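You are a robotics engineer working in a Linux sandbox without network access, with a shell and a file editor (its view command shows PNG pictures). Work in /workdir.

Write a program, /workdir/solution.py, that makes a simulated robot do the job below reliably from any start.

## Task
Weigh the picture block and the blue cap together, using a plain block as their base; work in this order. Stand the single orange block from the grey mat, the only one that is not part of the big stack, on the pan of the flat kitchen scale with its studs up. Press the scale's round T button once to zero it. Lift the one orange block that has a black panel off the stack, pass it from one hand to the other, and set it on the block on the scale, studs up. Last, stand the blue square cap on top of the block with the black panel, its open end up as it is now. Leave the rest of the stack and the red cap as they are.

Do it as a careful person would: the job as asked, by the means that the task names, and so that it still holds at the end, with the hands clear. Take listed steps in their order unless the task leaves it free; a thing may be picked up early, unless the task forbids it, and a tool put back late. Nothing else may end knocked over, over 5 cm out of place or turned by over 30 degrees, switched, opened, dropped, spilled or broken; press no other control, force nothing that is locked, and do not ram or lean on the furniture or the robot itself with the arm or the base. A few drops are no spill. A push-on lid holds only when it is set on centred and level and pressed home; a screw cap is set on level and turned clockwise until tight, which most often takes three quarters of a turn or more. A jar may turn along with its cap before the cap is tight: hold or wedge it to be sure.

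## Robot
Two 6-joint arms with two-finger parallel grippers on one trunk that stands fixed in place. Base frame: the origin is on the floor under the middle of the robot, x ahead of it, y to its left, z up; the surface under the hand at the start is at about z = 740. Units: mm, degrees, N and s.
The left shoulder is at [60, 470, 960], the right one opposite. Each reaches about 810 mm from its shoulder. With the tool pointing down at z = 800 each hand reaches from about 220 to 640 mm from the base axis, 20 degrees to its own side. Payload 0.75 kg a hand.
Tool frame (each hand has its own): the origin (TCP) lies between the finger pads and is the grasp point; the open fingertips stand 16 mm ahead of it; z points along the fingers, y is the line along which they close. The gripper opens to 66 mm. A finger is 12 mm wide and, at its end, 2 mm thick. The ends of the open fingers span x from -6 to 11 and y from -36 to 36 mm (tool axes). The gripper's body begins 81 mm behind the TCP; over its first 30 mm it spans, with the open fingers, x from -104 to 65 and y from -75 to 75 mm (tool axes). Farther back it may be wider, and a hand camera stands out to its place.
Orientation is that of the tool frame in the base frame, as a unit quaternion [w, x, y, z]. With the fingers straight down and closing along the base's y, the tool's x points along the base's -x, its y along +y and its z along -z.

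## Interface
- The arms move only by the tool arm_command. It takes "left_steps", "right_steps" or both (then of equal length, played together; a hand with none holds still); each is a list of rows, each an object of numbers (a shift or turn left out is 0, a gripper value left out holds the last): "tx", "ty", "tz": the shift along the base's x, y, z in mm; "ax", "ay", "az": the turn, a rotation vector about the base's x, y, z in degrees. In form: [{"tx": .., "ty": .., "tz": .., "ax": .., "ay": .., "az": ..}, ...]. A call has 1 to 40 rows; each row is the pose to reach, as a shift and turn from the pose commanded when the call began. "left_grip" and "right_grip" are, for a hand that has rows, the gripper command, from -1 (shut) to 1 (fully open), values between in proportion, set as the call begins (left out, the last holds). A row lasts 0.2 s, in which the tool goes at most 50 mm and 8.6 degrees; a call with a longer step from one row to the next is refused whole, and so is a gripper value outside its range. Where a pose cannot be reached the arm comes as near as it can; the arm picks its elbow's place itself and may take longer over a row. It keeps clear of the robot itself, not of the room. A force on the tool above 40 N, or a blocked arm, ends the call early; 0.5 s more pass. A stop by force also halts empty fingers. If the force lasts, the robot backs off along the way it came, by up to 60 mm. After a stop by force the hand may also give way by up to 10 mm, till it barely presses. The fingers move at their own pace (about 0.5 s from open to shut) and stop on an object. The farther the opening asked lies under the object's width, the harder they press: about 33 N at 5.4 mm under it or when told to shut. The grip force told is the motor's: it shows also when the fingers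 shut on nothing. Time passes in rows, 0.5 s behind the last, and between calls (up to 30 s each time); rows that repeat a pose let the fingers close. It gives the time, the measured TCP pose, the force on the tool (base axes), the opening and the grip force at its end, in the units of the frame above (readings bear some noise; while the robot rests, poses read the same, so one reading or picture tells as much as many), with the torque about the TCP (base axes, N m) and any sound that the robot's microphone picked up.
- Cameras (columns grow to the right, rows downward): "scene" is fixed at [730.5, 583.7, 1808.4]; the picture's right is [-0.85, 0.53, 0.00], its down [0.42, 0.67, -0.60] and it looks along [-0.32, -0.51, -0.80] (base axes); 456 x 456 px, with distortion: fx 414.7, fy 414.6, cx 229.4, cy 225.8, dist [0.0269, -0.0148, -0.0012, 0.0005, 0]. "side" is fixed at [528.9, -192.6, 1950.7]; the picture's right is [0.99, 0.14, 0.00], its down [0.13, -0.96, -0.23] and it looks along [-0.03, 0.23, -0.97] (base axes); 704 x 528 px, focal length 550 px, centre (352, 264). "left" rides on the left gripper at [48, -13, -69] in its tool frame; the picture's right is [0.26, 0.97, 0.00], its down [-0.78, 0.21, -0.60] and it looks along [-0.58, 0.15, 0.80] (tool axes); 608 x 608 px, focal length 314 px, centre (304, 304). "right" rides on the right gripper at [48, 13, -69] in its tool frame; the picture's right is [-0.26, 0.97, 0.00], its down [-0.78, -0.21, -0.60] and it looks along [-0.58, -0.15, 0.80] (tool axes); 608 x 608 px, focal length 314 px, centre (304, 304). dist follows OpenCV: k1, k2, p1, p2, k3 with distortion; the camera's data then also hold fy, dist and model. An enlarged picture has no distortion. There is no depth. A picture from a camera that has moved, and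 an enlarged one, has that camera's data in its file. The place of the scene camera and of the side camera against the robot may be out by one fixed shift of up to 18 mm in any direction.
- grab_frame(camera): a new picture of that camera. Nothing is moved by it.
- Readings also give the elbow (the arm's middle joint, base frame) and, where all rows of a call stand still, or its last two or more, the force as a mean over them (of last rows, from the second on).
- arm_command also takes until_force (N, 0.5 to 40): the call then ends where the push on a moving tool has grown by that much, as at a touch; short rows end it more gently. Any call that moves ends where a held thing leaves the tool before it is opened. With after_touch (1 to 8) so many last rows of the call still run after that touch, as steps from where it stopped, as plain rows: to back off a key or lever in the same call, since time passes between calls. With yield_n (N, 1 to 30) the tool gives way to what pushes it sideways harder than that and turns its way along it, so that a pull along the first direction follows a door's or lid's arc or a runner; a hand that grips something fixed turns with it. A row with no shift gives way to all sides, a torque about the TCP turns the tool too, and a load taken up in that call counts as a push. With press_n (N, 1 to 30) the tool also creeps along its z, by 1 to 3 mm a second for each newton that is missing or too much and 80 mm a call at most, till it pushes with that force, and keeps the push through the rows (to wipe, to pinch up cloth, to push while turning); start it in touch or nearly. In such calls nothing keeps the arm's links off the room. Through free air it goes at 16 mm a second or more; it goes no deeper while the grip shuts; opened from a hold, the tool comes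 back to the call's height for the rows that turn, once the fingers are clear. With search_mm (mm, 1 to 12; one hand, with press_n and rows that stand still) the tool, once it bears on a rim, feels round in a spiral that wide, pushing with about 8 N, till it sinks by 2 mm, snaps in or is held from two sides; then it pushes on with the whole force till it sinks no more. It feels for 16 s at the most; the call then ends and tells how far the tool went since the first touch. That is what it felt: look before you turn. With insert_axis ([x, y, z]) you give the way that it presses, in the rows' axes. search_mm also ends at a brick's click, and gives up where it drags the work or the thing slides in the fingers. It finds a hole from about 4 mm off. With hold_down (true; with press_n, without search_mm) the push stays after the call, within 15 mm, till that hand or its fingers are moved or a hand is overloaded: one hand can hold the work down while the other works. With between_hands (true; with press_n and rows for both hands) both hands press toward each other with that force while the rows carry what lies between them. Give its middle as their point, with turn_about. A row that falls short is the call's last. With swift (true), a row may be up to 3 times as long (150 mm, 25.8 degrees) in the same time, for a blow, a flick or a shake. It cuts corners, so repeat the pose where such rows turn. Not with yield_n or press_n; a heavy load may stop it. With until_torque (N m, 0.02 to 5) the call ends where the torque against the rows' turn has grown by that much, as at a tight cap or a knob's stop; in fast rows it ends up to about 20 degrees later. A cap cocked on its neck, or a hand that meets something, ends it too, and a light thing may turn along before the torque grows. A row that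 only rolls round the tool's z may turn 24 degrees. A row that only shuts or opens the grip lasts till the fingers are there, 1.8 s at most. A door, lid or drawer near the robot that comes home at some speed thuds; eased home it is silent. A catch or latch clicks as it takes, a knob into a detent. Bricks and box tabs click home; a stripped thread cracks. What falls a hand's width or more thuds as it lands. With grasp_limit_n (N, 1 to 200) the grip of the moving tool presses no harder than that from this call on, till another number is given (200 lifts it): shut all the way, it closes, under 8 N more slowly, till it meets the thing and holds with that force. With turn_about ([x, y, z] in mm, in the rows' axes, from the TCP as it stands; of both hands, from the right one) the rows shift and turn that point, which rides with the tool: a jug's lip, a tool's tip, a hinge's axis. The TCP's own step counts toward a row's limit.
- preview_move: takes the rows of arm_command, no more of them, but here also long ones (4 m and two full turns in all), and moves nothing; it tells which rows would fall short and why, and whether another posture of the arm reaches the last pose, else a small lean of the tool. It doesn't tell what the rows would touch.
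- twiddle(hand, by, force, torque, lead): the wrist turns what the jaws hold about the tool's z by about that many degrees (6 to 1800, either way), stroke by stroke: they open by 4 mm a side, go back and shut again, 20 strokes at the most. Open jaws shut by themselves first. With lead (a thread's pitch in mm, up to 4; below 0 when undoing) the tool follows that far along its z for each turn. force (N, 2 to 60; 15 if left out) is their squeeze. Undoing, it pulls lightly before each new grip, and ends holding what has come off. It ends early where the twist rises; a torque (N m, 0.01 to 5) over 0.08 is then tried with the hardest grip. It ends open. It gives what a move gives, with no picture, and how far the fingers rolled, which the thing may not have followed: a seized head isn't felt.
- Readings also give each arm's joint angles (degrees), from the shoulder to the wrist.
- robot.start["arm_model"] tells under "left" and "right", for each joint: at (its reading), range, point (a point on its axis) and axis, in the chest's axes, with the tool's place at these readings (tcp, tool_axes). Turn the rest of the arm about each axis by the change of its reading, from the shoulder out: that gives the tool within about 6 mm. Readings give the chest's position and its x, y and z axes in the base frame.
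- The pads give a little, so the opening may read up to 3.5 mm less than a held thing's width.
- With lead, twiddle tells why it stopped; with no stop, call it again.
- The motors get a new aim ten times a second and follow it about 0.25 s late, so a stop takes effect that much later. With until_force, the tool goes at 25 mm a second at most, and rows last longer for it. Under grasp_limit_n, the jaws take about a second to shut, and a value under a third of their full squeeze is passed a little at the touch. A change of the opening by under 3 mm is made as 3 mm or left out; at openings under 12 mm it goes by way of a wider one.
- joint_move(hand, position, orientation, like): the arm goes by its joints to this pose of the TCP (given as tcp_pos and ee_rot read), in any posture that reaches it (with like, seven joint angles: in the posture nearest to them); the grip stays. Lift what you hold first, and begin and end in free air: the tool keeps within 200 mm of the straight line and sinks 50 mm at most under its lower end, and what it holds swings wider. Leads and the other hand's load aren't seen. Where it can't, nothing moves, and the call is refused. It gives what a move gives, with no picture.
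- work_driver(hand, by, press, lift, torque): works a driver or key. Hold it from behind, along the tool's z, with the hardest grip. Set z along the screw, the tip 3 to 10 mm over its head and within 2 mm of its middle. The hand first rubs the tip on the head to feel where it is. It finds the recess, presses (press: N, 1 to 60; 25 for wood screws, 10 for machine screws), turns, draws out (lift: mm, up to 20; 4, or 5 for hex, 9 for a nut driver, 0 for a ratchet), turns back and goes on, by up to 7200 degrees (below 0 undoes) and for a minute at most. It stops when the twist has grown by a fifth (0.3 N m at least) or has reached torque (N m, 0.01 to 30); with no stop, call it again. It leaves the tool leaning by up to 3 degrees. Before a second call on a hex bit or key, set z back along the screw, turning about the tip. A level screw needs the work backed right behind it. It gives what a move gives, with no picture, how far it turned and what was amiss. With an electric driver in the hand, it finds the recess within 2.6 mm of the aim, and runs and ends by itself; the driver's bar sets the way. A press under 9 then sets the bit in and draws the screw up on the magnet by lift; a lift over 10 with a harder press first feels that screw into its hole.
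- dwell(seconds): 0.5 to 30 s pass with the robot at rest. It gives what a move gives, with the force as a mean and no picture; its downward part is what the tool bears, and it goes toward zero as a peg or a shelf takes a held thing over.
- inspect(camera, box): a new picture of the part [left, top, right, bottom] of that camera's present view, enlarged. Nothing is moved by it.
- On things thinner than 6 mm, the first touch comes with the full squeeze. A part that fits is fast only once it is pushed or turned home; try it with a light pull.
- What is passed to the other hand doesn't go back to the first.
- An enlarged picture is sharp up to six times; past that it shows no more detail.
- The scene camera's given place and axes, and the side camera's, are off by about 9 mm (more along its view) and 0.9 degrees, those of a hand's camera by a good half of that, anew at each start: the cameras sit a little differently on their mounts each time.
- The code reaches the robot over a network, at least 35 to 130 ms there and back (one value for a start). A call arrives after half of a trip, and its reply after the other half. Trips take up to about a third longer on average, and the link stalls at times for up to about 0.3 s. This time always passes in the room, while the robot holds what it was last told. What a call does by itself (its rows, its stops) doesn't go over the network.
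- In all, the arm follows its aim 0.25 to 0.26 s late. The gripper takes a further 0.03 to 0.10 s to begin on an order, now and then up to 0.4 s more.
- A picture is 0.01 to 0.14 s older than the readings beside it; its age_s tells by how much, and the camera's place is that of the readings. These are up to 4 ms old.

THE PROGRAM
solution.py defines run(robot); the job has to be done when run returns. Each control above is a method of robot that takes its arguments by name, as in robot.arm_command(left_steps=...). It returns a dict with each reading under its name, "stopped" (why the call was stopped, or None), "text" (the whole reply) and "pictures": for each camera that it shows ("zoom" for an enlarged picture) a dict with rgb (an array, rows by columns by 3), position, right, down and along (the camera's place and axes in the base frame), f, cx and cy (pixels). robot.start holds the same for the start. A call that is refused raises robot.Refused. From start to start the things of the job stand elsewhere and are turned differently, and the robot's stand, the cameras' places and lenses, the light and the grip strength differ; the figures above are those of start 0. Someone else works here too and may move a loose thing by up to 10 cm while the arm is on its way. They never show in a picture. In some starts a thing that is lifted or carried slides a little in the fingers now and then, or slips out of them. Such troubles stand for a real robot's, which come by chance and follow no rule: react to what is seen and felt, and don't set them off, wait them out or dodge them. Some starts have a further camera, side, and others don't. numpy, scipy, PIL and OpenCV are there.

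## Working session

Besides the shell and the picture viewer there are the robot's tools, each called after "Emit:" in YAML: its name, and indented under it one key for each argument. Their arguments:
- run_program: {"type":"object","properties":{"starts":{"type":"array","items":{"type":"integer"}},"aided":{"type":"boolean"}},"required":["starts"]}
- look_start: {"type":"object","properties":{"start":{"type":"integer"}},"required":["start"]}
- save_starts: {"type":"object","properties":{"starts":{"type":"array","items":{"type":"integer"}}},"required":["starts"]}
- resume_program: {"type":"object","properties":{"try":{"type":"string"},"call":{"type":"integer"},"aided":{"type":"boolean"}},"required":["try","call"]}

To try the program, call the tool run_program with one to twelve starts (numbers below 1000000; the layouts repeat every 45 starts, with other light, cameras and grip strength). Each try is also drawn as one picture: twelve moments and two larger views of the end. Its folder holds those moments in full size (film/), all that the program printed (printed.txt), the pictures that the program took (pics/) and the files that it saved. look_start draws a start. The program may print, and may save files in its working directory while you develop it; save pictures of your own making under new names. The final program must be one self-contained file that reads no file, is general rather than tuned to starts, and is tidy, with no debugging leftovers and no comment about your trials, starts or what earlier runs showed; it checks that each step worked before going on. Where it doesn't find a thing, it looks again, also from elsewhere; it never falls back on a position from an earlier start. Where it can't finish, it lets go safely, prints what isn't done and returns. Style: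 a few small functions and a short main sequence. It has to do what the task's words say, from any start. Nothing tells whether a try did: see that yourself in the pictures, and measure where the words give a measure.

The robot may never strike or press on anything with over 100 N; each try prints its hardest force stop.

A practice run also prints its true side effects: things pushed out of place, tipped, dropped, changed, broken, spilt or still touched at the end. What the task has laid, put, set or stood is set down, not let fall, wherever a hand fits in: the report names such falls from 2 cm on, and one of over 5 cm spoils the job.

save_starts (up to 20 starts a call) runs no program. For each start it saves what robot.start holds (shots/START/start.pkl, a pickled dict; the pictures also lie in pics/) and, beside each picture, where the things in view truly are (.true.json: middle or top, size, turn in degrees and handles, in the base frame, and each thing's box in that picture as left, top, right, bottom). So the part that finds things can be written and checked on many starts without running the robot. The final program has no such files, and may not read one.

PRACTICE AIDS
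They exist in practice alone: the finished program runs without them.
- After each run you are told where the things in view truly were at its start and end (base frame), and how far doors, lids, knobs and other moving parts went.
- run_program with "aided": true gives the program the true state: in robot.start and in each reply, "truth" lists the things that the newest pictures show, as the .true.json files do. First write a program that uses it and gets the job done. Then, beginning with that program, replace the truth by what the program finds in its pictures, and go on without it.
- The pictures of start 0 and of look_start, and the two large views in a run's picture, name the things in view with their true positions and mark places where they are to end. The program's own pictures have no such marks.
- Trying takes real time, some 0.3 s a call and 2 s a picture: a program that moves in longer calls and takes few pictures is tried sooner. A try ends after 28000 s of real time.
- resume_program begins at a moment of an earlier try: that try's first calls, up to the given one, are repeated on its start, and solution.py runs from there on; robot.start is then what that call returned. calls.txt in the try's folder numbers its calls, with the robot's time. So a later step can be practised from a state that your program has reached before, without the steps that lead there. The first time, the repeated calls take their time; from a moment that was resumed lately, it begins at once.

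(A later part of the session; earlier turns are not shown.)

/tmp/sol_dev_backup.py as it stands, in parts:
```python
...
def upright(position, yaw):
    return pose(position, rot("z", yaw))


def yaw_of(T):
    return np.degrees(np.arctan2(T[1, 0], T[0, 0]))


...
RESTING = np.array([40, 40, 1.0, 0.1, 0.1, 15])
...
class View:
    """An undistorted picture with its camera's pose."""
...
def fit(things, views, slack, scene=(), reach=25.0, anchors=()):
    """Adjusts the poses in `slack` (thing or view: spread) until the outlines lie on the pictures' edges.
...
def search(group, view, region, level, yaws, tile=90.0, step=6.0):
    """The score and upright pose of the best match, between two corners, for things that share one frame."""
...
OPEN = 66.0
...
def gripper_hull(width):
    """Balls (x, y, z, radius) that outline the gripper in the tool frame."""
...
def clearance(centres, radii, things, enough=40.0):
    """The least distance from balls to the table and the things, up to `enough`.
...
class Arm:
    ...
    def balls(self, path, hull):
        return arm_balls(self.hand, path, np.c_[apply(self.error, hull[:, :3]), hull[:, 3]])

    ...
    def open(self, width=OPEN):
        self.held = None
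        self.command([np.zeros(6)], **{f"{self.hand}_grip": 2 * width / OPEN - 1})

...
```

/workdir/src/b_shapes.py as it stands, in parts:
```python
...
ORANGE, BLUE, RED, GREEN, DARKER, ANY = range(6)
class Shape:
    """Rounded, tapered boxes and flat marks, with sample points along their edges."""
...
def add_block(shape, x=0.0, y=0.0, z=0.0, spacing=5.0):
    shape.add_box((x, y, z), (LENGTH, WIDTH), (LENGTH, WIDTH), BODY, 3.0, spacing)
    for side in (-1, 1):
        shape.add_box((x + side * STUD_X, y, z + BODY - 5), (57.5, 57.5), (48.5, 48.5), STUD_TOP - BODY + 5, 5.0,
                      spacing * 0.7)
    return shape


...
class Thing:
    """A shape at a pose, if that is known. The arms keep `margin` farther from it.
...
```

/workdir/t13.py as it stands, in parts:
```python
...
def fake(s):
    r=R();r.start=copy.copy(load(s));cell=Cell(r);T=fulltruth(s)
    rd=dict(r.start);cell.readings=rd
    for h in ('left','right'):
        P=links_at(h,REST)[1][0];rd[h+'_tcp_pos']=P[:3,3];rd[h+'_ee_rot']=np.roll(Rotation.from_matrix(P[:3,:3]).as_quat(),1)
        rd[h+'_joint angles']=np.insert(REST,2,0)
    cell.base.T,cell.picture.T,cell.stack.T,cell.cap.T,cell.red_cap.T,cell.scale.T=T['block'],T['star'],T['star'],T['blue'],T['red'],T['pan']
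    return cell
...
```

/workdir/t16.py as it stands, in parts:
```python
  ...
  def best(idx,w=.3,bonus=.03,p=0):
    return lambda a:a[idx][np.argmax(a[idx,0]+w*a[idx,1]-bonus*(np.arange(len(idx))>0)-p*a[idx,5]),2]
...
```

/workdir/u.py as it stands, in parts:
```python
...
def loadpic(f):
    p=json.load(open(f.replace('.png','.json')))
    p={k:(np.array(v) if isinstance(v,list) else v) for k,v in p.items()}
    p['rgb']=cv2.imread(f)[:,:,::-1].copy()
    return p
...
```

```bash
cd /workdir && grep -E "^ *[0-9]+\.[0-9] " runs/073_start290/log.txt | grep -E "SETBACK|DROP|plan |map|carry|recheck plain|BLOCKED|gripped|delivery" | awk '$1>130 && $1<300' | cut -c1-235; awk '$1>225 && $1<275 {printf "%s %s |%d| %s\n",$1,$2,sqrt($10^2+$11^2+$12^2),$14}' runs/073_start290/force.txt | paste - - - - - - 
```

```text
163.5 gripped 53.00 29.20 [-0.6  1.1 -3.6 -0.3 -0.3  0.1]
173.8 DROP (picture block left) 0.63 [686.1 -20.3 921. ]
175.9 SETBACK the picture block slipped out of the left hand ((block (400.00 92.00 821.00) 20.00 0) (star block (672.00 -31.00 803.00) -143.00 0) (cap marker (326.00 -148.00 787.00) -4.00 0) (block (743.00 233.00 860.00) -93.00 0) (blo
181.0 recheck plain block [-0.1  0.2 -0.1 -0.   0.  -0.4]
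181.0 map #30 plain block ((0.98 301) (0.80 370) (0.87 216) (0.98 220) (0.89 247)) ([399.8  98.7 758.7] [671.4 -24.3 740.4] [ 325.4 -142.5  740.1] [389.1 322.8 738.1] [379.5 100.8 741.2])
181.0 map #32 plain block ((0.98 301) (0.80 370) (0.87 216) (0.98 220) (0.89 247)) ([399.8  98.7 758.7] [671.4 -24.4 740.6] [ 325.4 -142.5  740.1] [389.1 322.8 738.1] [379.5 100.8 741.2])
181.0 plan picture block 6.98 left [-28.8  34.5  91.6  58.7 -26.4 -47.2] [653.1  80.  740. ] False
212.4 gripped 53.10 28.90 [ 1.2 -0.8 -3.4 -0.7 -0.6 -0.6]
215.9 delivery 2.76
215.9 carry [-33.1  55.   53.2 100.9 -18.4 -99.3] [-34.9  37.8  86.4 -22.3 -14.3  14.7] 14.29 z [ 67  79  93 100 100  91  75]
215.9 carry [-33.1  55.   53.2 100.9 -18.4 -99.3] [-34.7  37.8  85.5 -25.4 -12.8  17.6] 12.77 z [ 67  80  94 102 102  93  78]
243.1 plan picture block 10.80 left [-36.9  21.6 115.5 -14.6 -27.8  10.6] [540.  50. 805.] False
263.9 gripped 53.00 28.50 [ 2.4  0.  -3.9 -0.5 -0.5 -0.1]
267.3 carry [-36.   37.7  86.3 -21.7 -14.1  13.6] [-25.4  35.1  92.9  83.6 -45.8 -62.7] 14.13 z [73 73 71 69 67 64]
267.3 carry [-36.   37.7  86.3 -21.7 -14.1  13.6] [-25.6  35.   92.3  85.4 -45.2 -65.1] 14.13 z [74 74 72 69 67 65]
277.3 plan picture block 3.16 right [ 60.4  23.7  87.6 -68.2  41.2 -90.7] [399.8  98.8 860.7] False
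291.7 gripped 53.00 28.50 [ 1.7 -1.1 -3.3  0.6 -0.1 -0.2]
226.8 left |20| 1	228.2 left |5| 1	229.0 left |18| 1	229.8 left |15| 1	230.8 left |7| 1	233.1 left |18| 1
234.2 left |6| 1	235.2 left |7| 0	236.3 left |19| 0	237.9 left |16| 0	239.9 left |8| 0	241.5 left |7| 0
243.1 left |8| 0	248.3 left |6| 0	250.1 left |6| 0	251.7 left |6| 0	253.4 left |15| 0	254.2 left |9| 0
255.0 left |19| 0	256.3 left |16| 0	257.1 left |15| 0	257.8 left |5| 0	258.6 left |5| 0	259.4 left |15| 0
260.9 left |17| 0	261.7 left |17| 0	262.4 left |12| 0	263.9 left |17| 0	266.3 left |10| 1	267.3 left |22| 1
273.0 left |16| 1	274.2 left |13| 1				
```

```bash
cd /workdir && cat > t48.py <<'E'
from t13 import *
c=fake(20);c.base.T=upright((400,92,759),110)
out=[]
for l in open('runs/073_start290/force.txt'):
    w=l.split();t=float(w[0])
    if 181<t<309:
        a=getattr(c,w[1]);q=np.delete(np.array(w[2:9],float),2)*a.signs
        C,R=a.balls(q,gripper_hull(OPEN))
        d=[clearance(C[i:i+1]+0,R[i:i+1],[c.base],100) for i in range(len(C))];i=int(np.argmin(d))
        if d[i]<38: out.append('%.1f %s %d ball%d held%s'%(t,w[1][0],d[i],i,w[13]))
print(' | '.join(out));print(gripper_hull(OPEN)[32:].tolist())
E
python3 t48.py; ls runs/073_start290/film | head -20
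```

```text
233.1 l 23 ball48 held1 | 234.2 l 24 ball48 held1 | 235.2 l 23 ball48 held0 | 237.9 l 31 ball42 held0 | 251.7 l 31 ball42 held0 | 253.4 l 26 ball47 held0 | 254.2 l 36 ball37 held0 | 255.0 l 36 ball37 held0 | 256.3 l 34 ball37 held0 | 257.8 l 37 ball37 held0 | 258.6 l 36 ball37 held0 | 259.4 l 35 ball37 held0 | 260.9 l 19 ball48 held0 | 261.7 l 20 ball48 held0 | 262.4 l 19 ball48 held0 | 263.9 l 20 ball48 held0 | 288.0 r 27 ball45 held0 | 288.7 r 24 ball45 held0 | 289.5 r 23 ball45 held0 | 290.3 r 21 ball45 held0 | 291.7 r 21 ball45 held0
[[-14.0, -63.0, -96.0, 16.0], [-14.0, -31.5, -96.0, 16.0], [-14.0, 0.0, -96.0, 16.0], [-14.0, 31.5, -96.0, 16.0], [-14.0, 63.0, -96.0, 16.0], [14.0, -63.0, -96.0, 16.0], [14.0, -31.5, -96.0, 16.0], [14.0, 0.0, -96.0, 16.0], [14.0, 31.5, -96.0, 16.0], [14.0, 63.0, -96.0, 16.0], [55.0, -13.0, -77.0, 12.0], [55.0, 13.0, -77.0, 12.0], [-55.0, 0.0, -118.0, 18.0], [-88.0, 0.0, -114.0, 27.0], [0.0, 0.0, -140.0, 42.0], [0.0, 0.0, -170.0, 42.0], [0.0, 0.0, -200.0, 42.0]]
00_0s.png
01_33s.png
02_56s.png
03_79s.png
04_96s.png
05_117s.png
06_166s.png
07_209s.png
08_266s.png
09_330s.png
10_395s.png
11_455s.png
```

```bash
cd /workdir && sed -n 1,40p u.py | head -40; cat > t49.py <<'E'
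from t13 import *
import re
d='runs/073_start290/'
times={int(l.split()[0]):float(l.split()[1]) for l in open(d+'calls.txt') if l[0].isdigit()}
b=Thing('b',add_block(Shape(ORANGE)))
for f in sorted(glob.glob(d+'pics/*.png')):
    n=int(f.split('/')[-1][:3])
    if not 170<times.get(n,0)<315 or not re.search('side|zoom',f): continue
    p=loadpic(f)
    if p['position'][2]<1900: continue
    v=View(p,'side');best=None
    for dx,dy in product((-20,0,20),repeat=2):
        b.T=upright((400+dx,92+dy,759),110);sh=fit([b],[v],{b:RESTING},[],12)[0]
        if best is None or sh[0]*(sh[1]>30)>best[0][0]: best=(sh,b.T)
    print(times[n],'%.2f %d'%best[0],best[1][:2,3].round(1),round(yaw_of(best[1]),1))
E
python3 t49.py
```

```text
import pickle,json,glob,numpy as np,cv2
def load(i): return pickle.load(open(f'/workdir/shots/{i}/start.pkl','rb'))
def truth(i):
    out=[]
    for f in glob.glob(f'/workdir/shots/{i}/pics/*.true.json'):
        for t in json.load(open(f))['things']:
            t=dict(t); t.pop('box',None)
            if t not in out: out.append(t)
    T={}
    pan=[t for t in out if t['name']=='scale pan'][0]; T['pan']=pan
    for t in out:
        if t['name']=='block' and t['centre'][2]<850: T['block']=t
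        if t['name']=='star block': T['star']=t
        if t['name']=='cap marker':
            red=abs(t['centre'][1]-pan['top'][1]-220)<3
            T['red' if red else 'blue']=t
    return T
def loadpic(f):
    p=json.load(open(f.replace('.png','.json')))
    p={k:(np.array(v) if isinstance(v,list) else v) for k,v in p.items()}
    p['rgb']=cv2.imread(f)[:,:,::-1].copy()
    return p
def ray(p,u,v):
    x,y=(u-p['cx'])/p['f'],(v-p['cy'])/p.get('fy',p['f'])
    if 'dist' in p: x,y=cv2.undistortPoints(np.array([[[x,y]]],float),np.eye(3),np.array(p['dist']))[0,0]
    d=p['along']+x*p['right']+y*p['down']; return d/np.linalg.norm(d)
def tri(obs):
    A=np.zeros((3,3));b=np.zeros(3)
    for p,u,v in obs:
        d=ray(p,u,v);M=np.eye(3)-np.outer(d,d);A+=M;b+=M@p['position']
    return np.linalg.solve(A,b)
def onz(p,u,v,z):
    d=ray(p,u,v);return p['position']+d*(z-p['position'][2])/d[2]
212.4 0.94 145 [395.6 107.6] 109.9
216.2 1.00 154 [395.2 107.4] 110.2
235.2 0.00 0 [380.  72.] 110.0
237.9 1.00 154 [395.1 107.4] 110.3
239.9 0.64 48 [396.2 107.1] 109.7
243.1 0.99 152 [395.1 107.4] 110.4
248.3 0.64 44 [396.4 107.1] 109.6
251.7 0.99 153 [395.3 107.4] 110.2
253.4 0.70 48 [396.2 107.1] 109.6
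255.0 0.99 153 [395.3 107.4] 110.2
256.3 0.74 46 [396.3 107.1] 109.7
257.8 0.92 141 [395.5 107.4] 110.2
263.9 0.80 48 [391.5 106.8] 113.0
267.3 0.85 131 [395.5 107.4] 110.1
273.0 0.74 45 [391.9 106.8] 112.7
273.1 1.00 154 [395.2 107.4] 110.2
289.5 0.63 46 [396.5 107.2] 109.5
291.7 0.98 151 [395.4 107.4] 110.3
293.9 0.51 65 [390.1 105.6] 107.2
297.1 0.57 88 [390.8 105.8] 106.9
305.4 0.57 71 [389.9 105.4] 107.3
308.8 0.68 105 [390.5 105.7] 107.2
```

```bash
cd /workdir && python3 fin.py && wc -l solution.py && cp solution.py final_v3.py && python3 -c "import ast;ast.parse(open('solution.py').read())" && python3 -m pyflakes solution.py; diff final_v2.py solution.py
```

```text
1657 lines 166 functions
1656 solution.py
1226c1226
<              product(np.arange(max(250, edge + 75), 600, 75), range(-360, 100, 40), range(0, 360, 30))]
---
>              product(np.arange(max(250, edge + 75), 680, 75), range(-360, 100, 40), range(0, 360, 30))]
1230a1231,1243
> def handy_spots(cell, arm, thing):
>     """Other spots, with costs, where a hand can take a block from one end: the best hold for passing it on."""
>     spots, (grasps, costs) = free_spots(cell, thing), block_grasps()
>     spots, endwise = spots[norm(spots[:, :3, 3] - thing.T[:3, 3], axis=1) > 30], np.abs(grasps[:, 0, 1]) < 0.5
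>     tools, costs = spots[:, None] @ grasps[endwise], costs[endwise]
>     bounds, ease = costs + least_strain(arm, tools), np.full(len(spots), 100.0)
>     for s, g in zip(*np.unravel_index(np.argsort(bounds, axis=None)[:600], bounds.shape)):
>         for cost, _ in ways_in(cell, arm, tools[s, g], cell.things(thing)):
>             ease[s] = min(ease[s], costs[g] + cost)
>     ease -= ease.min()
>     return spots[ease < 8], 2 * ease[ease < 8]
> 
> 
1303c1316,1317
<     own = own[:, None] + costs
---
>     own, others = own[:, None] + costs, cell.things(thing, *[cell.stack] * in_stack(cell, thing))
>     picks = [[(0, [left.q])] if left.held else ways_in(cell, left, thing.T @ grasp, others) for grasp in grasps]
1305,1310c1319
<     bounds += 0 if left.held else least_strain(left, thing.T @ grasps)
< 
<     @cache
<     def picks(g):
<         others = cell.things(thing, cell.stack)
<         return [(0, [left.q])] if left.held else ways_in(cell, left, thing.T @ grasps[g], others)
---
>     bounds += [min((cost for cost, _ in ways), default=np.inf) for ways in picks]
1318c1327
<     return cheapest(bounds, lambda s, g: best_of(offer(s, g, *pick) for pick in picks(g)), 100)
---
>     return cheapest(bounds, lambda s, g: best_of(offer(s, g, *pick) for pick in picks[g]), 100)
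1509,1516d1517
< def bring_near(cell, arm, thing):
<     """The other hand moves a block on the table to where this hand takes it with ease."""
<     spots, (grasps, costs) = free_spots(cell, thing), block_grasps()
<     ease = (costs + least_strain(arm, spots[:, None] @ grasps)).min(1)
<     best = np.argsort(ease)[:60]
<     move(cell, [cell.other(arm)], thing, (grasps, costs), (spots[best], 2 * ease[best]), [])
< 
< 
1579c1580
<         bring_near(cell, left, thing)
---
>         move(cell, [left, cell.right], thing, block_grasps(), handy_spots(cell, left, thing), [])
python3.13: No module named pyflakes
```

```bash
cd /workdir && head -40 solution.py && grep -n "cache" solution.py | head; grep -n -i "truth\|debug\|open(\|pickle\|imwrite\|trial\|start [0-9]" solution.py | head -20; grep -n "print(" solution.py
```

```text
"""Weigh the picture block and the blue cap on a plain block that stands on the scale.

The things are found by fitting their shapes to the edges in the pictures. The blocks are wider than the
gripper opens and are held by a stud; the cap is held by a wall. Before each step the program looks at the
whole scene, and it always works on the first step that is not seen to be done.

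Units are mm and degrees; poses are 4 x 4 matrices in the robot's base frame.
A thing's frame has its origin in the middle of its foot, z up and x along its length.
"""
from collections import namedtuple
from contextlib import suppress
from functools import cache, partial
from itertools import dropwhile, product

import cv2
import numpy as np
from scipy.spatial.distance import cdist
from scipy.spatial.transform import Rotation

# ---------------------------------------------------------------- geometry

inv, norm = np.linalg.inv, np.linalg.norm


def rot(axes, angles):
    return Rotation.from_euler(axes, angles, degrees=True).as_matrix()


def pose(position=(0, 0, 0), rotation=np.eye(3)):
    T = np.eye(4)
    T[:3, :3], T[:3, 3] = rotation, position
    return T


def shift(x=0.0, y=0.0, z=0.0):
    return pose((x, y, z))


def upright(position, yaw):
    return pose(position, rot("z", yaw))
12:from functools import cache, partial
517:@cache
440:            trials = [Thing(thing.name, thing.shape, upright(centre, yaw)) for thing in group]
441:            outlines = [outline(trial, view, trials, cropped=trial is not trials[0]) for trial in trials]
443:            pixels = view.project(apply(trials[0].T, local) + likely[:, None])[0]
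688:    def open(self, width=OPEN):
1379:    arm.open(0.0)
1412:    arm.open()
1525:            arm.open()
1560:        plan.arm.open(0.0)
1566:    plan.arm.open()
1654:            print("Setback:", setback)
1656:    print("Not done:", "; ".join(step.name for step in undone))
```

```bash
cd /workdir && sed -n 1290,1660p solution.py
```

```text
def base_goals(cell):
    """Poses of the plain block on the pan, costed by how well the button and the block's top can then be reached."""
    (grasps, grasp_costs), options, goals = block_grasps(), press_options(cell), []
    for x, y in product((0, 10, 18), (-26, -13, 0, 13)):
        foot = cell.scale.T @ shift(*PAN) @ shift(x, y)
        spot_cost = (x / 20) ** 2 + (y / 15) ** 2 + topping_cost(cell, foot)
        for yaw in range(70, 131, 10):
            T = foot @ upright((0, 0, 0), yaw)
            cost = spot_cost + ((yaw - 90) / 40) ** 2 + crowding(room_at(cell, cell.base, T, cell.scale))
            cost += press_costs(cell, options, T, -0.2).min(initial=50)
            cost += (grasp_costs + least_strain(cell.right, T @ shift(z=BODY + 35) @ grasps)).min()
            goals += [(T, cost), (T @ HALF_TURN, cost)]
    goals, costs = columns(goals)
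    return goals, costs - costs.min(initial=100)


def plan_offer(cell, goals):
    """The left hand's plan to hold out the picture block where the right hand can best take it on."""
    left, right, thing, (grasps, costs) = cell.left, cell.right, cell.picture, block_grasps()
    spots, own = columns((upright((x, y, z), yaw), (z - 805) / 35 + (x < 450)) for x, y, z, yaw in
                         product((400, 470, 540), range(-190, 51, 80), (805, 850, 900), (-15, -30, -45, -75)))
    onward = costs + 1.5 * least_strain(right, goals[:, None] @ grasps).min(0)
    taking = (onward + least_strain(right, spots[:, None] @ grasps))[:, grasps[:, 0, 3] > 0].min(1)
    if left.held:
        grasps, costs = inv(left.hold)[None], np.zeros(1)
    spots = spots[:, None] @ np.where(grasps[:, :1, 3:] > 0, HALF_TURN, np.eye(4))
    own, others = own[:, None] + costs, cell.things(thing, *[cell.stack] * in_stack(cell, thing))
    picks = [[(0, [left.q])] if left.held else ways_in(cell, left, thing.T @ grasp, others) for grasp in grasps]
    bounds = own + taking[:, None] + least_strain(left, spots @ grasps) + 2
    bounds += [min((cost for cost, _ in ways), default=np.inf) for ways in picks]

    def offer(s, g, cost, way):
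        start = thing.T if left.held else thing.hover @ thing.T
        across, path = way_across(cell, left, thing, grasps[g], way[-1], start, spots[s, g])
        onward = plan_taking(cell, spots[s, g], grasps[g], goals, path[-1]).cost if across < 20 else np.inf
        return Plan(own[s, g] + cost + across + onward, left, grasps[g], way[0], spots[s, g])

    return cheapest(bounds, lambda s, g: best_of(offer(s, g, *pick) for pick in picks[g]), 100)


def plan_taking(cell, spot, offered, goals, giver=None):
    """The right hand's plan to take the picture block by its free stud and to set it down."""
    grasps, costs = block_grasps()
    free = grasps[:, 0, 3] * offered[0, 3] < 0
    return plan_move(cell, [cell.right], cell.picture, (grasps[free], costs[free]), (goals, np.zeros(len(goals))),
                     spot, giver)


def plan_witness(cell, arm, point):
    """A posture from which a free hand's camera has a clear view of a point."""
    tools, own = columns((aimed(point, heading, lean, 180) @ shift(x=85, z=-distance), (90 - lean) / 30)
                         for heading, lean, distance in product(range(-150, 151, 15), (45, 60, 75, 90), (200, 260)))
    hull = np.vstack([gripper_hull(OPEN), [(20, 0, 40, 25), (0, 0, 70, 25)]])
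    postures = joints_at(arm.hand, tools)

    def evaluate(k, branch):
        q = postures[k, branch]
        return Plan(own[k] + strain(q) + 9 * crowding(cell.room(arm, q, hull, cell.things())), arm, start=q)

    return cheapest(own[:, None] + strain(postures), evaluate)


# ---------------------------------------------------------------- handling things

STUD_GRIP = 52.0


def reach(cell, plan, things):
    """Brings the hand to just before a pose on the first of the things, looking twice on the way."""
    if not plan.arm:
        raise Setback(f"no hand can get at the {things[0].name}")
    arm = plan.arm
    cell.tried.append(things[0].T @ plan.grasp)
    cell.travel(arm, plan.start)
    for span, tolerance in ((30, 2), (12, 1)):
        sight(cell, arm, things, span)
        arm.settle(approach(things[0].T @ plan.grasp)[1], tolerance)


def take(cell, plan, thing, *landmarks):
    """Grips a thing as planned."""
    arm = plan.arm
    reach(cell, plan, [thing, *landmarks])
    arm.settle(thing.T @ plan.grasp, 1.5, mm=10)
    if gap(arm.T, thing.T @ plan.grasp)[0] > 8:
        raise Setback(f"the {arm.hand} hand does not get to the {thing.name}")
    if thing is not cell.cap:
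        arm.glide(shift(z=-3 if cell.other(arm).held else -6) @ thing.T @ plan.grasp, mm=6)
    hold = inv(arm.T) @ thing.T
    arm.open(0.0)
    if abs(arm.width - (7 if thing is cell.cap else STUD_GRIP)) > 4:
        thing.doubt = 0.2
        raise Setback(f"the fingers missed the {thing.name}")
    arm.held, arm.hold, arm.held_width, thing.doubt = thing, hold, arm.width, 0.0


def lift(arm):
    """Lifts the held thing straight up until the readings show it free."""
    arm.held.haunts.append(arm.held.T)
    arm.settle(arm.held.hover @ arm.T, 8, mm=8)


def carry_path(cell, arm, end):
    path = way_across(cell, arm, arm.held, inv(arm.hold), arm.q, arm.held.T, end)[1]
    if path is None:
        raise Setback(f"there is no way to carry the {arm.held.name}")
    return sweep(*path, degrees=(3, 3, 4, 7, 4, 7))


def carry(cell, arm, end):
    """Carries the held thing to a pose; well short of it, and not high up, a look shows how the thing hangs."""
    path = carry_path(cell, arm, end)
    off = (links_at(arm.hand, path)[1] @ arm.error @ arm.hold)[:, :3, 3] - end[:3, 3]
    halts = np.flatnonzero((norm(off[:, :2], axis=1) > LENGTH + 35) & (off[:, 2] < 60) & (np.abs(path[:, 4]) > 20))
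    arm.follow(path[:halts.max(initial=0) + 1])
    with suppress(Setback):
        watch(cell, arm.held, [], None, arm)
    arm.follow(carry_path(cell, arm, end))


def release(arm):
    """Opens the hand and backs it out the way it came in."""
    arm.open()
    afar, near, _ = approach(arm.T)
    arm.settle(near, 15)
    arm.glide(afar)


def post_witness(cell, arm, point, landmarks):
    """Brings a free hand to where its camera sees a point."""
    plan = plan_witness(cell, arm, point)
    if plan.arm:
        cell.travel(arm, plan.start)
        with suppress(Setback):
            sight(cell, arm, landmarks, 30)
    return plan.arm


def line_up(cell, arm, target, supports, witness, tolerance=1.5):
    """Moves the held thing until it is seen at the target."""
    thing = arm.held
    for _ in range(4):
        watch(cell, thing, supports, witness, arm)
        distance, angle = gap(thing.T, target)
        if distance < 1.7 * tolerance and angle < tolerance:
            return
        tool = target @ inv(arm.hold)
        room = cell.room(arm, arm.line(arm.q, tool)[-1], gripper_hull(arm.width), cell.things(thing))
        if room < 3:
            raise Setback(f"the {arm.hand} hand has no room to level the {thing.name}")
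        arm.settle(tool)


def lower(cell, arm, goal, supports, witness):
    """Lowers the held thing until it is seen to sit; if it is caught on top of studs, it is lined up anew."""
    thing, height = arm.held, np.inf
    for _ in range(3):
        if height > STUD_TOP - BODY - 3:
            line_up(cell, arm, shift(z=38 if thing is cell.picture else 25) @ goal, supports, witness)
        for depth in range(5, 24, 6):
            arm.glide(shift(z=-depth) @ goal @ inv(arm.hold), mm=6)
            if thing.T[2, 3] > goal[2, 3] - depth + 3:
                break
        watch(cell, thing, supports, witness, arm)
        height = thing.T[2, 3] - goal[2, 3]
        if height < (12 if witness else 20):
            return
    raise Setback(f"the {thing.name} does not sit down")


def set_down(cell, arm, goal, supports):
    """Carries the held thing to its goal and lets go once it is seen to stand there."""
    thing = arm.held
    thing.haunts.append(goal)
    cell.tried.append(goal @ inv(arm.hold))
    carry(cell, arm, thing.hover @ goal)
    witness = post_witness(cell, cell.other(arm), goal[:3, 3], supports) if supports else None
    lower(cell, arm, goal, supports, witness)
    arm.glide(shift(z=3) @ arm.T)
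    release(arm)
    thing.T = upright((*thing.T[:2, 3], goal[2, 3]), yaw_of(thing.T))
    watch(cell, thing, supports, witness)
    cell.park(cell.other(arm))
    cell.park(arm)
    watch(cell, thing, supports)


def stands_at(cell, thing, goals):
    """Whether a thing was set down at one of its goals; having fallen there does not count."""
    return thing in cell.loose_things() and not thing.doubt and any(max(gap(T, thing.T)) < 10 for T in goals[0])


def bring_home(cell, arm, thing, goals, supports, limit):
    """Sets the held thing on a goal or, if that costs too much with this hold, aside; later holds may cost more."""
    plan = plan_delivery(cell, arm, goals) if arm.held is thing else Plan()
    if plan.cost < limit + 6 * cell.new_holds:
        set_down(cell, arm, plan.goal, supports)
    else:
        cell.new_holds += 1
        put_aside(cell, arm)


def move(cell, arms, thing, grasps, goals, supports):
    """Moves a thing to one of its goals, by way of the table if no one hand reaches both places."""
    for _ in range(7):
        if stands_at(cell, thing, goals):
            return
        holder = next((arm for arm in (cell.left, cell.right) if arm.held), None)
        if holder:
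            bring_home(cell, holder, thing, goals, supports, 13 if len(arms) > 1 else 25)
        else:
            plan = plan_relay(cell, arms, thing, grasps, goals)
            take(cell, plan, thing)
            lift(plan.arm)
            if plan.sequel:
                set_down(cell, plan.arm, plan.goal, [])
    raise Setback(f"the {thing.name} does not stand where it should")


def put_aside(cell, arm):
    """Sets what a hand holds on a free spot of the table."""
    spots = free_spots(cell, arm.held)
    plan = plan_delivery(cell, arm, (spots, norm(spots[:, :3, 3] - arm.held.T[:3, 3], axis=1) / 100))
    if not plan.arm:
        raise Setback(f"there is no room for the {arm.held.name}")
    set_down(cell, arm, plan.goal, [])


def back_off(cell):
    """Takes both hands clear of things after a setback; what they hold stays in them."""
    for arm in sorted((cell.left, cell.right), key=lambda arm: arm.held is not None):
        if arm.held:
            if clearance(apply(arm.held.T, bulk(arm.held)), 0, cell.things(arm.held)) < 25:
                arm.glide(shift(z=30) @ arm.T, mm=10)
        elif np.abs(arm.q - REST).max() > 10:
            arm.open()
            if cell.room(arm, arm.q, gripper_hull(OPEN), cell.things()) < 35:
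                release(arm)
            cell.park(arm)


# ---------------------------------------------------------------- the job

def base_stands(cell):
    on_pan = gap(cell.scale.T @ shift(*PAN), cell.base.T)[0] < 40
    return on_pan and (cell.zeroed or stands_at(cell, cell.base, base_goals(cell)))


def stand_base(cell):
    supports = [thing for thing in (cell.scale, cell.red_cap) if thing.T is not None]
    move(cell, [cell.left, cell.right], cell.base, block_grasps(), base_goals(cell), supports)


def press_button(cell, arm, tool):
    """Presses a little deeper each time until a click is heard, then once more to be sure, and backs off."""
    clicks = cell.clicks
    arm.settle(shift(z=16) @ tool, mm=10)
    arm.glide(shift(z=6) @ tool, mm=5)
    for _ in range(8):
        cell.zeroed = cell.clicks > clicks
        arm.glide(shift(z=-3) @ arm.T, mm=5)
        if cell.zeroed:
            break
    cell.zeroed = cell.clicks > clicks
    arm.glide(shift(z=20) @ arm.T, *approach(tool)[1::-1])


def zero_scale(cell):
    plan = plan_press(cell)
    if plan.arm:
        plan.arm.open(0.0)
    reach(cell, plan, [cell.scale])
    press_button(cell, plan.arm, cell.scale.T @ plan.grasp)
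    if shows_weight(cell, sight(cell, plan.arm, [cell.scale])):
        cell.zeroed = False
    cell.park(plan.arm)
    plan.arm.open()
    if not cell.zeroed:
        raise Setback("the scale is not zeroed")


def picture_goals(cell):
    return columns((cell.base.T @ upright((0, 0, BODY), yaw), 0) for yaw in (0, 180))


def pass_picture(cell):
    """The left hand lifts the picture block and the right hand takes it over."""
    left, thing, goals = cell.left, cell.picture, picture_goals(cell)[0]
    offer = Plan() if cell.right.held else plan_offer(cell, goals)
    if offer.cost > 25 and not left.held and not in_stack(cell, thing):
        move(cell, [left, cell.right], thing, block_grasps(), handy_spots(cell, left, thing), [])
        offer = plan_offer(cell, goals)
    if not left.held:
        take(cell, offer, thing, *[cell.stack] * in_stack(cell, thing))
        lift(left)
    elif not offer.arm:
        put_aside(cell, left)
        raise Setback("the left hand needs another hold on the picture block")
    carry(cell, left, offer.goal)
    line_up(cell, left, offer.goal, [], None, 4)
    take(cell, plan_taking(cell, thing.T, inv(left.hold), goals), thing)
    cell.passed = True
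    release(left)
    cell.park(left)


def picture_stands(cell):
    return stands_at(cell, cell.picture, picture_goals(cell))


def stand_picture(cell):
    if not cell.passed:
        pass_picture(cell)
    move(cell, [cell.right], cell.picture, block_grasps(), picture_goals(cell), [cell.base, cell.scale])


def cap_goals(cell):
    return columns((cell.picture.T @ upright((0, 0, STUD_TOP), yaw), 0) for yaw in range(0, 360, 15))


def cap_stands(cell):
    return stands_at(cell, cell.cap, cap_goals(cell))


def stand_cap(cell):
    supports = [cell.picture, cell.base, cell.scale]
    move(cell, [cell.left, cell.right], cell.cap, cap_grasps(), cap_goals(cell), supports)


def let_go(cell):
    """Ends safely: what a hand still holds goes to a free spot, or else straight down until it touches."""
    for arm in (cell.left, cell.right):
        with suppress(Setback, cell.robot.Refused):
            if arm.held:
                put_aside(cell, arm)
        with suppress(Setback, cell.robot.Refused):
            if arm.held:
                depths = np.linspace(0, TABLE - arm.held.T[2, 3] - 5, 40)
                arm.command([(0, 0, z, 0, 0, 0) for z in depths], until_force=15)
        arm.held = None
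    with suppress(Setback, cell.robot.Refused):
        back_off(cell)


Step = namedtuple("Step", "name is_done work")
JOB = [Step("standing the plain block on the scale", base_stands, stand_base),
       Step("zeroing the scale", lambda cell: cell.zeroed, zero_scale),
       Step("passing the picture block on to the plain block", picture_stands, stand_picture),
       Step("standing the blue cap on top", cap_stands, stand_cap)]
ROUNDS = 18


def run(robot):
    """Clears the hands, looks, and works on the first step that is not done, until all are."""
    cell, undone = Cell(robot), JOB
    for _ in range(ROUNDS):
        try:
            back_off(cell)
            survey(cell)
            undone = list(dropwhile(lambda step: step.is_done(cell), JOB))
            if not undone:
                return
            undone[0].work(cell)
        except (Setback, robot.Refused) as setback:
            print("Setback:", setback)
    let_go(cell)
    print("Not done:", "; ".join(step.name for step in undone))
```

Emit:
run_program:
  starts: [4001,5234,8128,12345,24680,31415,65537,99991,141421,271835,618033,876543]
  aided: false

```text
start 4001: the program ran to its end; ended at 339 s after 278 calls; force stops 0; side effects: none; picture: runs/074_start4001/film.png
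truly, at the start (base frame, mm): block middle [581.0, -206.0, 803.0], turned -62.0 degrees; scale pan top [398.0, 8.0, 758.0], turned -90.0 degrees; scale tare button middle [294.0, -47.0, 759.0], slid to -0.0 (shut 0.0, open 2.0); star block middle [744.0, 283.0, 962.0], turned -93.0 degrees; cap marker middle [401.0, -212.0, 787.0], turned -84.0 degrees
truly, at the end (base frame, mm): block middle [398.0, 7.0, 821.0], turned 10.0 degrees; scale tare button middle [294.0, -47.0, 759.0], slid to -0.0 (shut 0.0, open 2.0); star block middle [397.0, 6.0, 923.0], turned -170.0 degrees; cap marker middle [397.0, 3.0, 1034.0], turned -95.0 degrees
truly, parts that move: scale tare button slides from 0 (shut) to 2 (open) mm: -0 at the start, -0 to 2 on the way, -0 at the end

start 5234: the program ran to its end; ended at 315 s after 283 calls; force stops 0; side effects: none; picture: runs/074_start5234/film.png
truly, at the start (base frame, mm): block middle [536.0, -259.0, 803.0], turned -85.0 degrees; scale pan top [348.0, -65.0, 758.0], turned -90.0 degrees; scale tare button middle [244.0, -120.0, 759.0], slid to -0.0 (shut 0.0, open 2.0); star block middle [694.0, 233.0, 962.0], turned -93.0 degrees; cap marker middle [242.0, -333.0, 787.0], turned -18.0 degrees
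truly, at the end (base frame, mm): block middle [365.0, -66.0, 821.0], turned 10.0 degrees; scale tare button middle [244.0, -120.0, 759.0], slid to -0.0 (shut 0.0, open 2.0); star block middle [363.0, -64.0, 923.0], turned -169.0 degrees; cap marker middle [363.0, -64.0, 1034.0], turned 70.0 degrees
truly, parts that move: scale tare button slides from 0 (shut) to 2 (open) mm: -0 at the start, -0 to 2 on the way, -0 at the end

start 8128: the program ran to its end; ended at 307 s after 267 calls; force stops 0; side effects: none; picture: runs/074_start8128/film.png
truly, at the start (base frame, mm): block middle [652.0, -217.0, 803.0], turned -23.0 degrees; scale pan top [355.0, 150.0, 758.0], turned -90.0 degrees; scale tare button middle [251.0, 95.0, 759.0], slid to -0.0 (shut 0.0, open 2.0); star block middle [744.0, 383.0, 962.0], turned -93.0 degrees; cap marker middle [260.0, -171.0, 787.0], turned 162.0 degrees
truly, at the end (base frame, mm): block middle [355.0, 150.0, 821.0], turned 30.0 degrees; scale tare button middle [251.0, 95.0, 759.0], slid to -0.0 (shut 0.0, open 2.0); star block middle [355.0, 147.0, 923.0], turned -150.0 degrees; cap marker middle [352.0, 146.0, 1034.0], turned 180.0 degrees
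truly, parts that move: scale tare button slides from 0 (shut) to 2 (open) mm: -0 at the start, -0 to 2 on the way, -0 at the end

start 12345: the program ran to its end; ended at 281 s after 247 calls; force stops 0; side effects: none; picture: runs/074_start12345/film.png
truly, at the start (base frame, mm): block middle [578.0, -267.0, 803.0], turned -21.0 degrees; scale pan top [398.0, -37.0, 758.0], turned -90.0 degrees; scale tare button middle [294.0, -92.0, 759.0], slid to -0.0 (shut 0.0, open 2.0); star block middle [744.0, 283.0, 962.0], turned -93.0 degrees; cap marker middle [286.0, -380.0, 787.0], turned 162.0 degrees
truly, at the end (base frame, mm): block middle [402.0, -38.0, 821.0], turned 10.0 degrees; scale tare button middle [294.0, -92.0, 759.0], slid to -0.0 (shut 0.0, open 2.0); star block middle [400.0, -36.0, 923.0], turned -169.0 degrees; cap marker middle [399.0, -37.0, 1034.0], turned 131.0 degrees
truly, parts that move: scale tare button slides from 0 (shut) to 2 (open) mm: -0 at the start, -0 to 1.8 on the way, -0 at the end

start 24680: the program ran to its end; ended at 342 s after 270 calls; force stops 0; side effects: none; picture: runs/074_start24680/film.png
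truly, at the start (base frame, mm): block middle [643.0, -383.0, 803.0], turned 50.0 degrees; scale pan top [398.0, 95.0, 758.0], turned -90.0 degrees; scale tare button middle [294.0, 40.0, 759.0], slid to -0.0 (shut 0.0, open 2.0); star block middle [744.0, 233.0, 962.0], turned -93.0 degrees; cap marker middle [326.0, -148.0, 787.0], turned -4.0 degrees; cap marker middle [390.0, 315.0, 787.0], turned -90.0 degrees
truly, at the end (base frame, mm): block middle [396.0, 96.0, 821.0], turned 20.0 degrees; scale tare button middle [294.0, 40.0, 759.0], slid to -0.0 (shut 0.0, open 2.0); star block middle [397.0, 94.0, 923.0], turned -159.0 degrees; cap marker middle [398.0, 101.0, 1034.0], turned 48.0 degrees
truly, parts that move: scale tare button slides from 0 (shut) to 2 (open) mm: -0 at the start, -0 to 2 on the way, -0 at the end
Setback: the blue cap is not where it was

start 31415: the program ran to its end; ended at 336 s after 279 calls; force stops 0; side effects: none; picture: runs/074_start31415/film.png
truly, at the start (base frame, mm): block middle [622.0, -276.0, 803.0], turned -11.0 degrees; scale pan top [398.0, 89.0, 758.0], turned -90.0 degrees; scale tare button middle [294.0, 34.0, 759.0], slid to -0.0 (shut 0.0, open 2.0); star block middle [744.0, 233.0, 962.0], turned -93.0 degrees; cap marker middle [383.0, -117.0, 787.0], turned 92.0 degrees; cap marker middle [390.0, 309.0, 787.0], turned -90.0 degrees
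truly, at the end (base frame, mm): block middle [398.0, 89.0, 821.0], turned 30.0 degrees; scale tare button middle [294.0, 34.0, 759.0], slid to -0.0 (shut 0.0, open 2.0); star block middle [401.0, 90.0, 923.0], turned -150.0 degrees; cap marker middle [400.0, 89.0, 1034.0], turned 59.0 degrees
truly, parts that move: scale tare button slides from 0 (shut) to 2 (open) mm: -0 at the start, -0 to 2 on the way, -0 at the end

start 65537: the program ran to its end; ended at 331 s after 259 calls; force stops 0; side effects: none; picture: runs/074_start65537/film.png
truly, at the start (base frame, mm): block middle [550.0, -373.0, 803.0], turned -80.0 degrees; scale pan top [348.0, -16.0, 758.0], turned -90.0 degrees; scale tare button middle [244.0, -71.0, 759.0], slid to -0.0 (shut 0.0, open 2.0); star block middle [694.0, 183.0, 962.0], turned -93.0 degrees; cap marker middle [253.0, -306.0, 787.0], turned 91.0 degrees
truly, at the end (base frame, mm): block middle [365.0, -16.0, 821.0], turned 10.0 degrees; scale tare button middle [244.0, -71.0, 759.0], slid to -0.0 (shut 0.0, open 2.0); star block middle [365.0, -15.0, 923.0], turned -170.0 degrees; cap marker middle [363.0, -16.0, 1034.0], turned 40.0 degrees
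truly, parts that move: scale tare button slides from 0 (shut) to 2 (open) mm: -0 at the start, -0 to 2 on the way, -0 at the end
Setback: the picture block slipped out of the left hand

start 99991: the program ran to its end; ended at 263 s after 247 calls; force stops 0; side effects: none; picture: runs/074_start99991/film.png
truly, at the start (base frame, mm): block middle [665.0, -259.0, 803.0], turned -128.0 degrees; scale pan top [348.0, 201.0, 758.0], turned -90.0 degrees; scale tare button middle [244.0, 146.0, 759.0], slid to -0.0 (shut 0.0, open 2.0); star block middle [694.0, 283.0, 962.0], turned -93.0 degrees; cap marker middle [350.0, 42.0, 787.0], turned -107.0 degrees
truly, at the end (base frame, mm): block middle [349.0, 210.0, 821.0], turned -139.0 degrees; scale tare button middle [244.0, 146.0, 759.0], slid to -0.0 (shut 0.0, open 2.0); star block middle [349.0, 206.0, 923.0], turned -139.0 degrees; cap marker middle [350.0, 206.0, 1034.0], turned -154.0 degrees
truly, parts that move: scale tare button slides from 0 (shut) to 2 (open) mm: -0 at the start, -0 to 2 on the way, -0 at the end

start 141421: the program ran to its end; ended at 301 s after 262 calls; force stops 0; side effects: none; picture: runs/074_start141421/film.png
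truly, at the start (base frame, mm): block middle [551.0, -356.0, 803.0], turned -80.0 degrees; scale pan top [348.0, 100.0, 758.0], turned -90.0 degrees; scale tare button middle [244.0, 45.0, 759.0], slid to -0.0 (shut 0.0, open 2.0); star block middle [694.0, 233.0, 962.0], turned -93.0 degrees; cap marker middle [277.0, -205.0, 787.0], turned -10.0 degrees; cap marker middle [340.0, 320.0, 787.0], turned -90.0 degrees
truly, at the end (base frame, mm): block middle [359.0, 101.0, 821.0], turned 20.0 degrees; scale tare button middle [244.0, 45.0, 759.0], slid to -0.0 (shut 0.0, open 2.0); star block middle [361.0, 101.0, 923.0], turned -159.0 degrees; cap marker middle [360.0, 101.0, 1034.0], turned 50.0 degrees
truly, parts that move: scale tare button slides from 0 (shut) to 2 (open) mm: -0 at the start, -0 to 2 on the way, -0 at the end

start 271835: the program ran to its end; ended at 290 s after 253 calls; force stops 0; side effects: none; picture: runs/074_start271835/film.png
truly, at the start (base frame, mm): block middle [650.0, -236.0, 803.0], turned -119.0 degrees; scale pan top [348.0, 30.0, 758.0], turned -90.0 degrees; scale tare button middle [244.0, -25.0, 759.0], slid to -0.0 (shut 0.0, open 2.0); star block middle [694.0, 333.0, 962.0], turned -93.0 degrees; cap marker middle [372.0, -261.0, 787.0], turned -77.0 degrees
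truly, at the end (base frame, mm): block middle [349.0, 31.0, 821.0], turned -149.0 degrees; scale tare button middle [244.0, -25.0, 759.0], slid to -0.0 (shut 0.0, open 2.0); star block middle [351.0, 29.0, 923.0], turned -150.0 degrees; cap marker middle [348.0, 29.0, 1034.0], turned -90.0 degrees
truly, parts that move: scale tare button slides from 0 (shut) to 2 (open) mm: -0 at the start, -0 to 2 on the way, -0 at the end

start 618033: the program ran to its end; ended at 275 s after 243 calls; force stops 0; side effects: none; picture: runs/074_start618033/film.png
truly, at the start (base frame, mm): block middle [567.0, -220.0, 803.0], turned -62.0 degrees; scale pan top [348.0, -55.0, 758.0], turned -90.0 degrees; scale tare button middle [244.0, -110.0, 759.0], slid to -0.0 (shut 0.0, open 2.0); star block middle [694.0, 233.0, 962.0], turned -93.0 degrees; cap marker middle [256.0, -275.0, 787.0], turned -75.0 degrees; block middle [702.0, 439.0, 962.0], turned -93.0 degrees
truly, at the end (base frame, mm): block middle [366.0, -56.0, 821.0], turned 9.0 degrees; scale pan top [348.0, -55.0, 758.0], turned -90.0 degrees; scale tare button middle [244.0, -110.0, 759.0], slid to -0.0 (shut 0.0, open 2.0); star block middle [364.0, -57.0, 923.0], turned -171.0 degrees; cap marker middle [362.0, -58.0, 1034.0], turned -142.0 degrees
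truly, parts that move: scale tare button slides from 0 (shut) to 2 (open) mm: -0 at the start, -0 to 2 on the way, -0 at the end

start 876543: the program ran to its end; ended at 269 s after 227 calls; force stops 0; side effects: none; picture: runs/074_start876543/film.png
truly, at the start (base frame, mm): block middle [584.0, -202.0, 803.0], turned -142.0 degrees; scale pan top [367.0, 50.0, 758.0], turned -90.0 degrees; scale tare button middle [263.0, -5.0, 759.0], slid to -0.0 (shut 0.0, open 2.0); star block middle [744.0, 283.0, 962.0], turned -93.0 degrees; cap marker middle [305.0, -275.0, 787.0], turned -120.0 degrees
truly, at the end (base frame, mm): block middle [369.0, 48.0, 821.0], turned -160.0 degrees; scale tare button middle [263.0, -5.0, 759.0], slid to -0.0 (shut 0.0, open 2.0); star block middle [370.0, 45.0, 923.0], turned -160.0 degrees; cap marker middle [366.0, 44.0, 1034.0], turned -10.0 degrees
truly, parts that move: scale tare button slides from 0 (shut) to 2 (open) mm: -0 at the start, -0 to 2 on the way, -0 at the end
```

```bash
cd /workdir && cat t31.py; python3 t31.py 074; ls runs/074_start65537 runs/074_start65537/film; cat runs/074_start65537/printed.txt; cat runs/074_start24680/printed.txt
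```

```text
# the hand picture after the press: the last hand picture before the third pair of whole fixed pictures that follows a shut-finger view
import glob,sys,cv2,numpy as np,re
from dev import *
from u import loadpic
ims=[]
for d in sorted(sum((glob.glob('runs/%s*'%a) for a in sys.argv[1:]),[])):
    fs=sorted(glob.glob(d+'/pics/*.png'));kind=''.join('h' if re.search('left|right',f[-12:]) else 'z' if 'zoom' in f else 'F' for f in fs)
    ms=[m for m in re.finditer('(?<=F)hhh(?=F)',kind)]
    for m in ms:
        f=fs[m.end()-1];im=cv2.resize(cv2.imread(f)[:330],(304,165),interpolation=cv2.INTER_AREA)
        cv2.putText(im,d[5:].replace('start','')+' '+f.split('/')[-1][:3],(3,160),0,.5,(0,255,255),1);ims.append(im)
sheet(ims,5);print(len(ims))
12
runs/074_start65537:
calls.txt
film
film.png
pics
printed.txt
solution.py

runs/074_start65537/film:
00_0s.png
01_14s.png
02_40s.png
03_59s.png
04_77s.png
05_93s.png
06_137s.png
07_161s.png
08_215s.png
09_253s.png
10_308s.png
11_331s.png
Setback: the picture block slipped out of the left hand
Setback: the blue cap is not where it was
```

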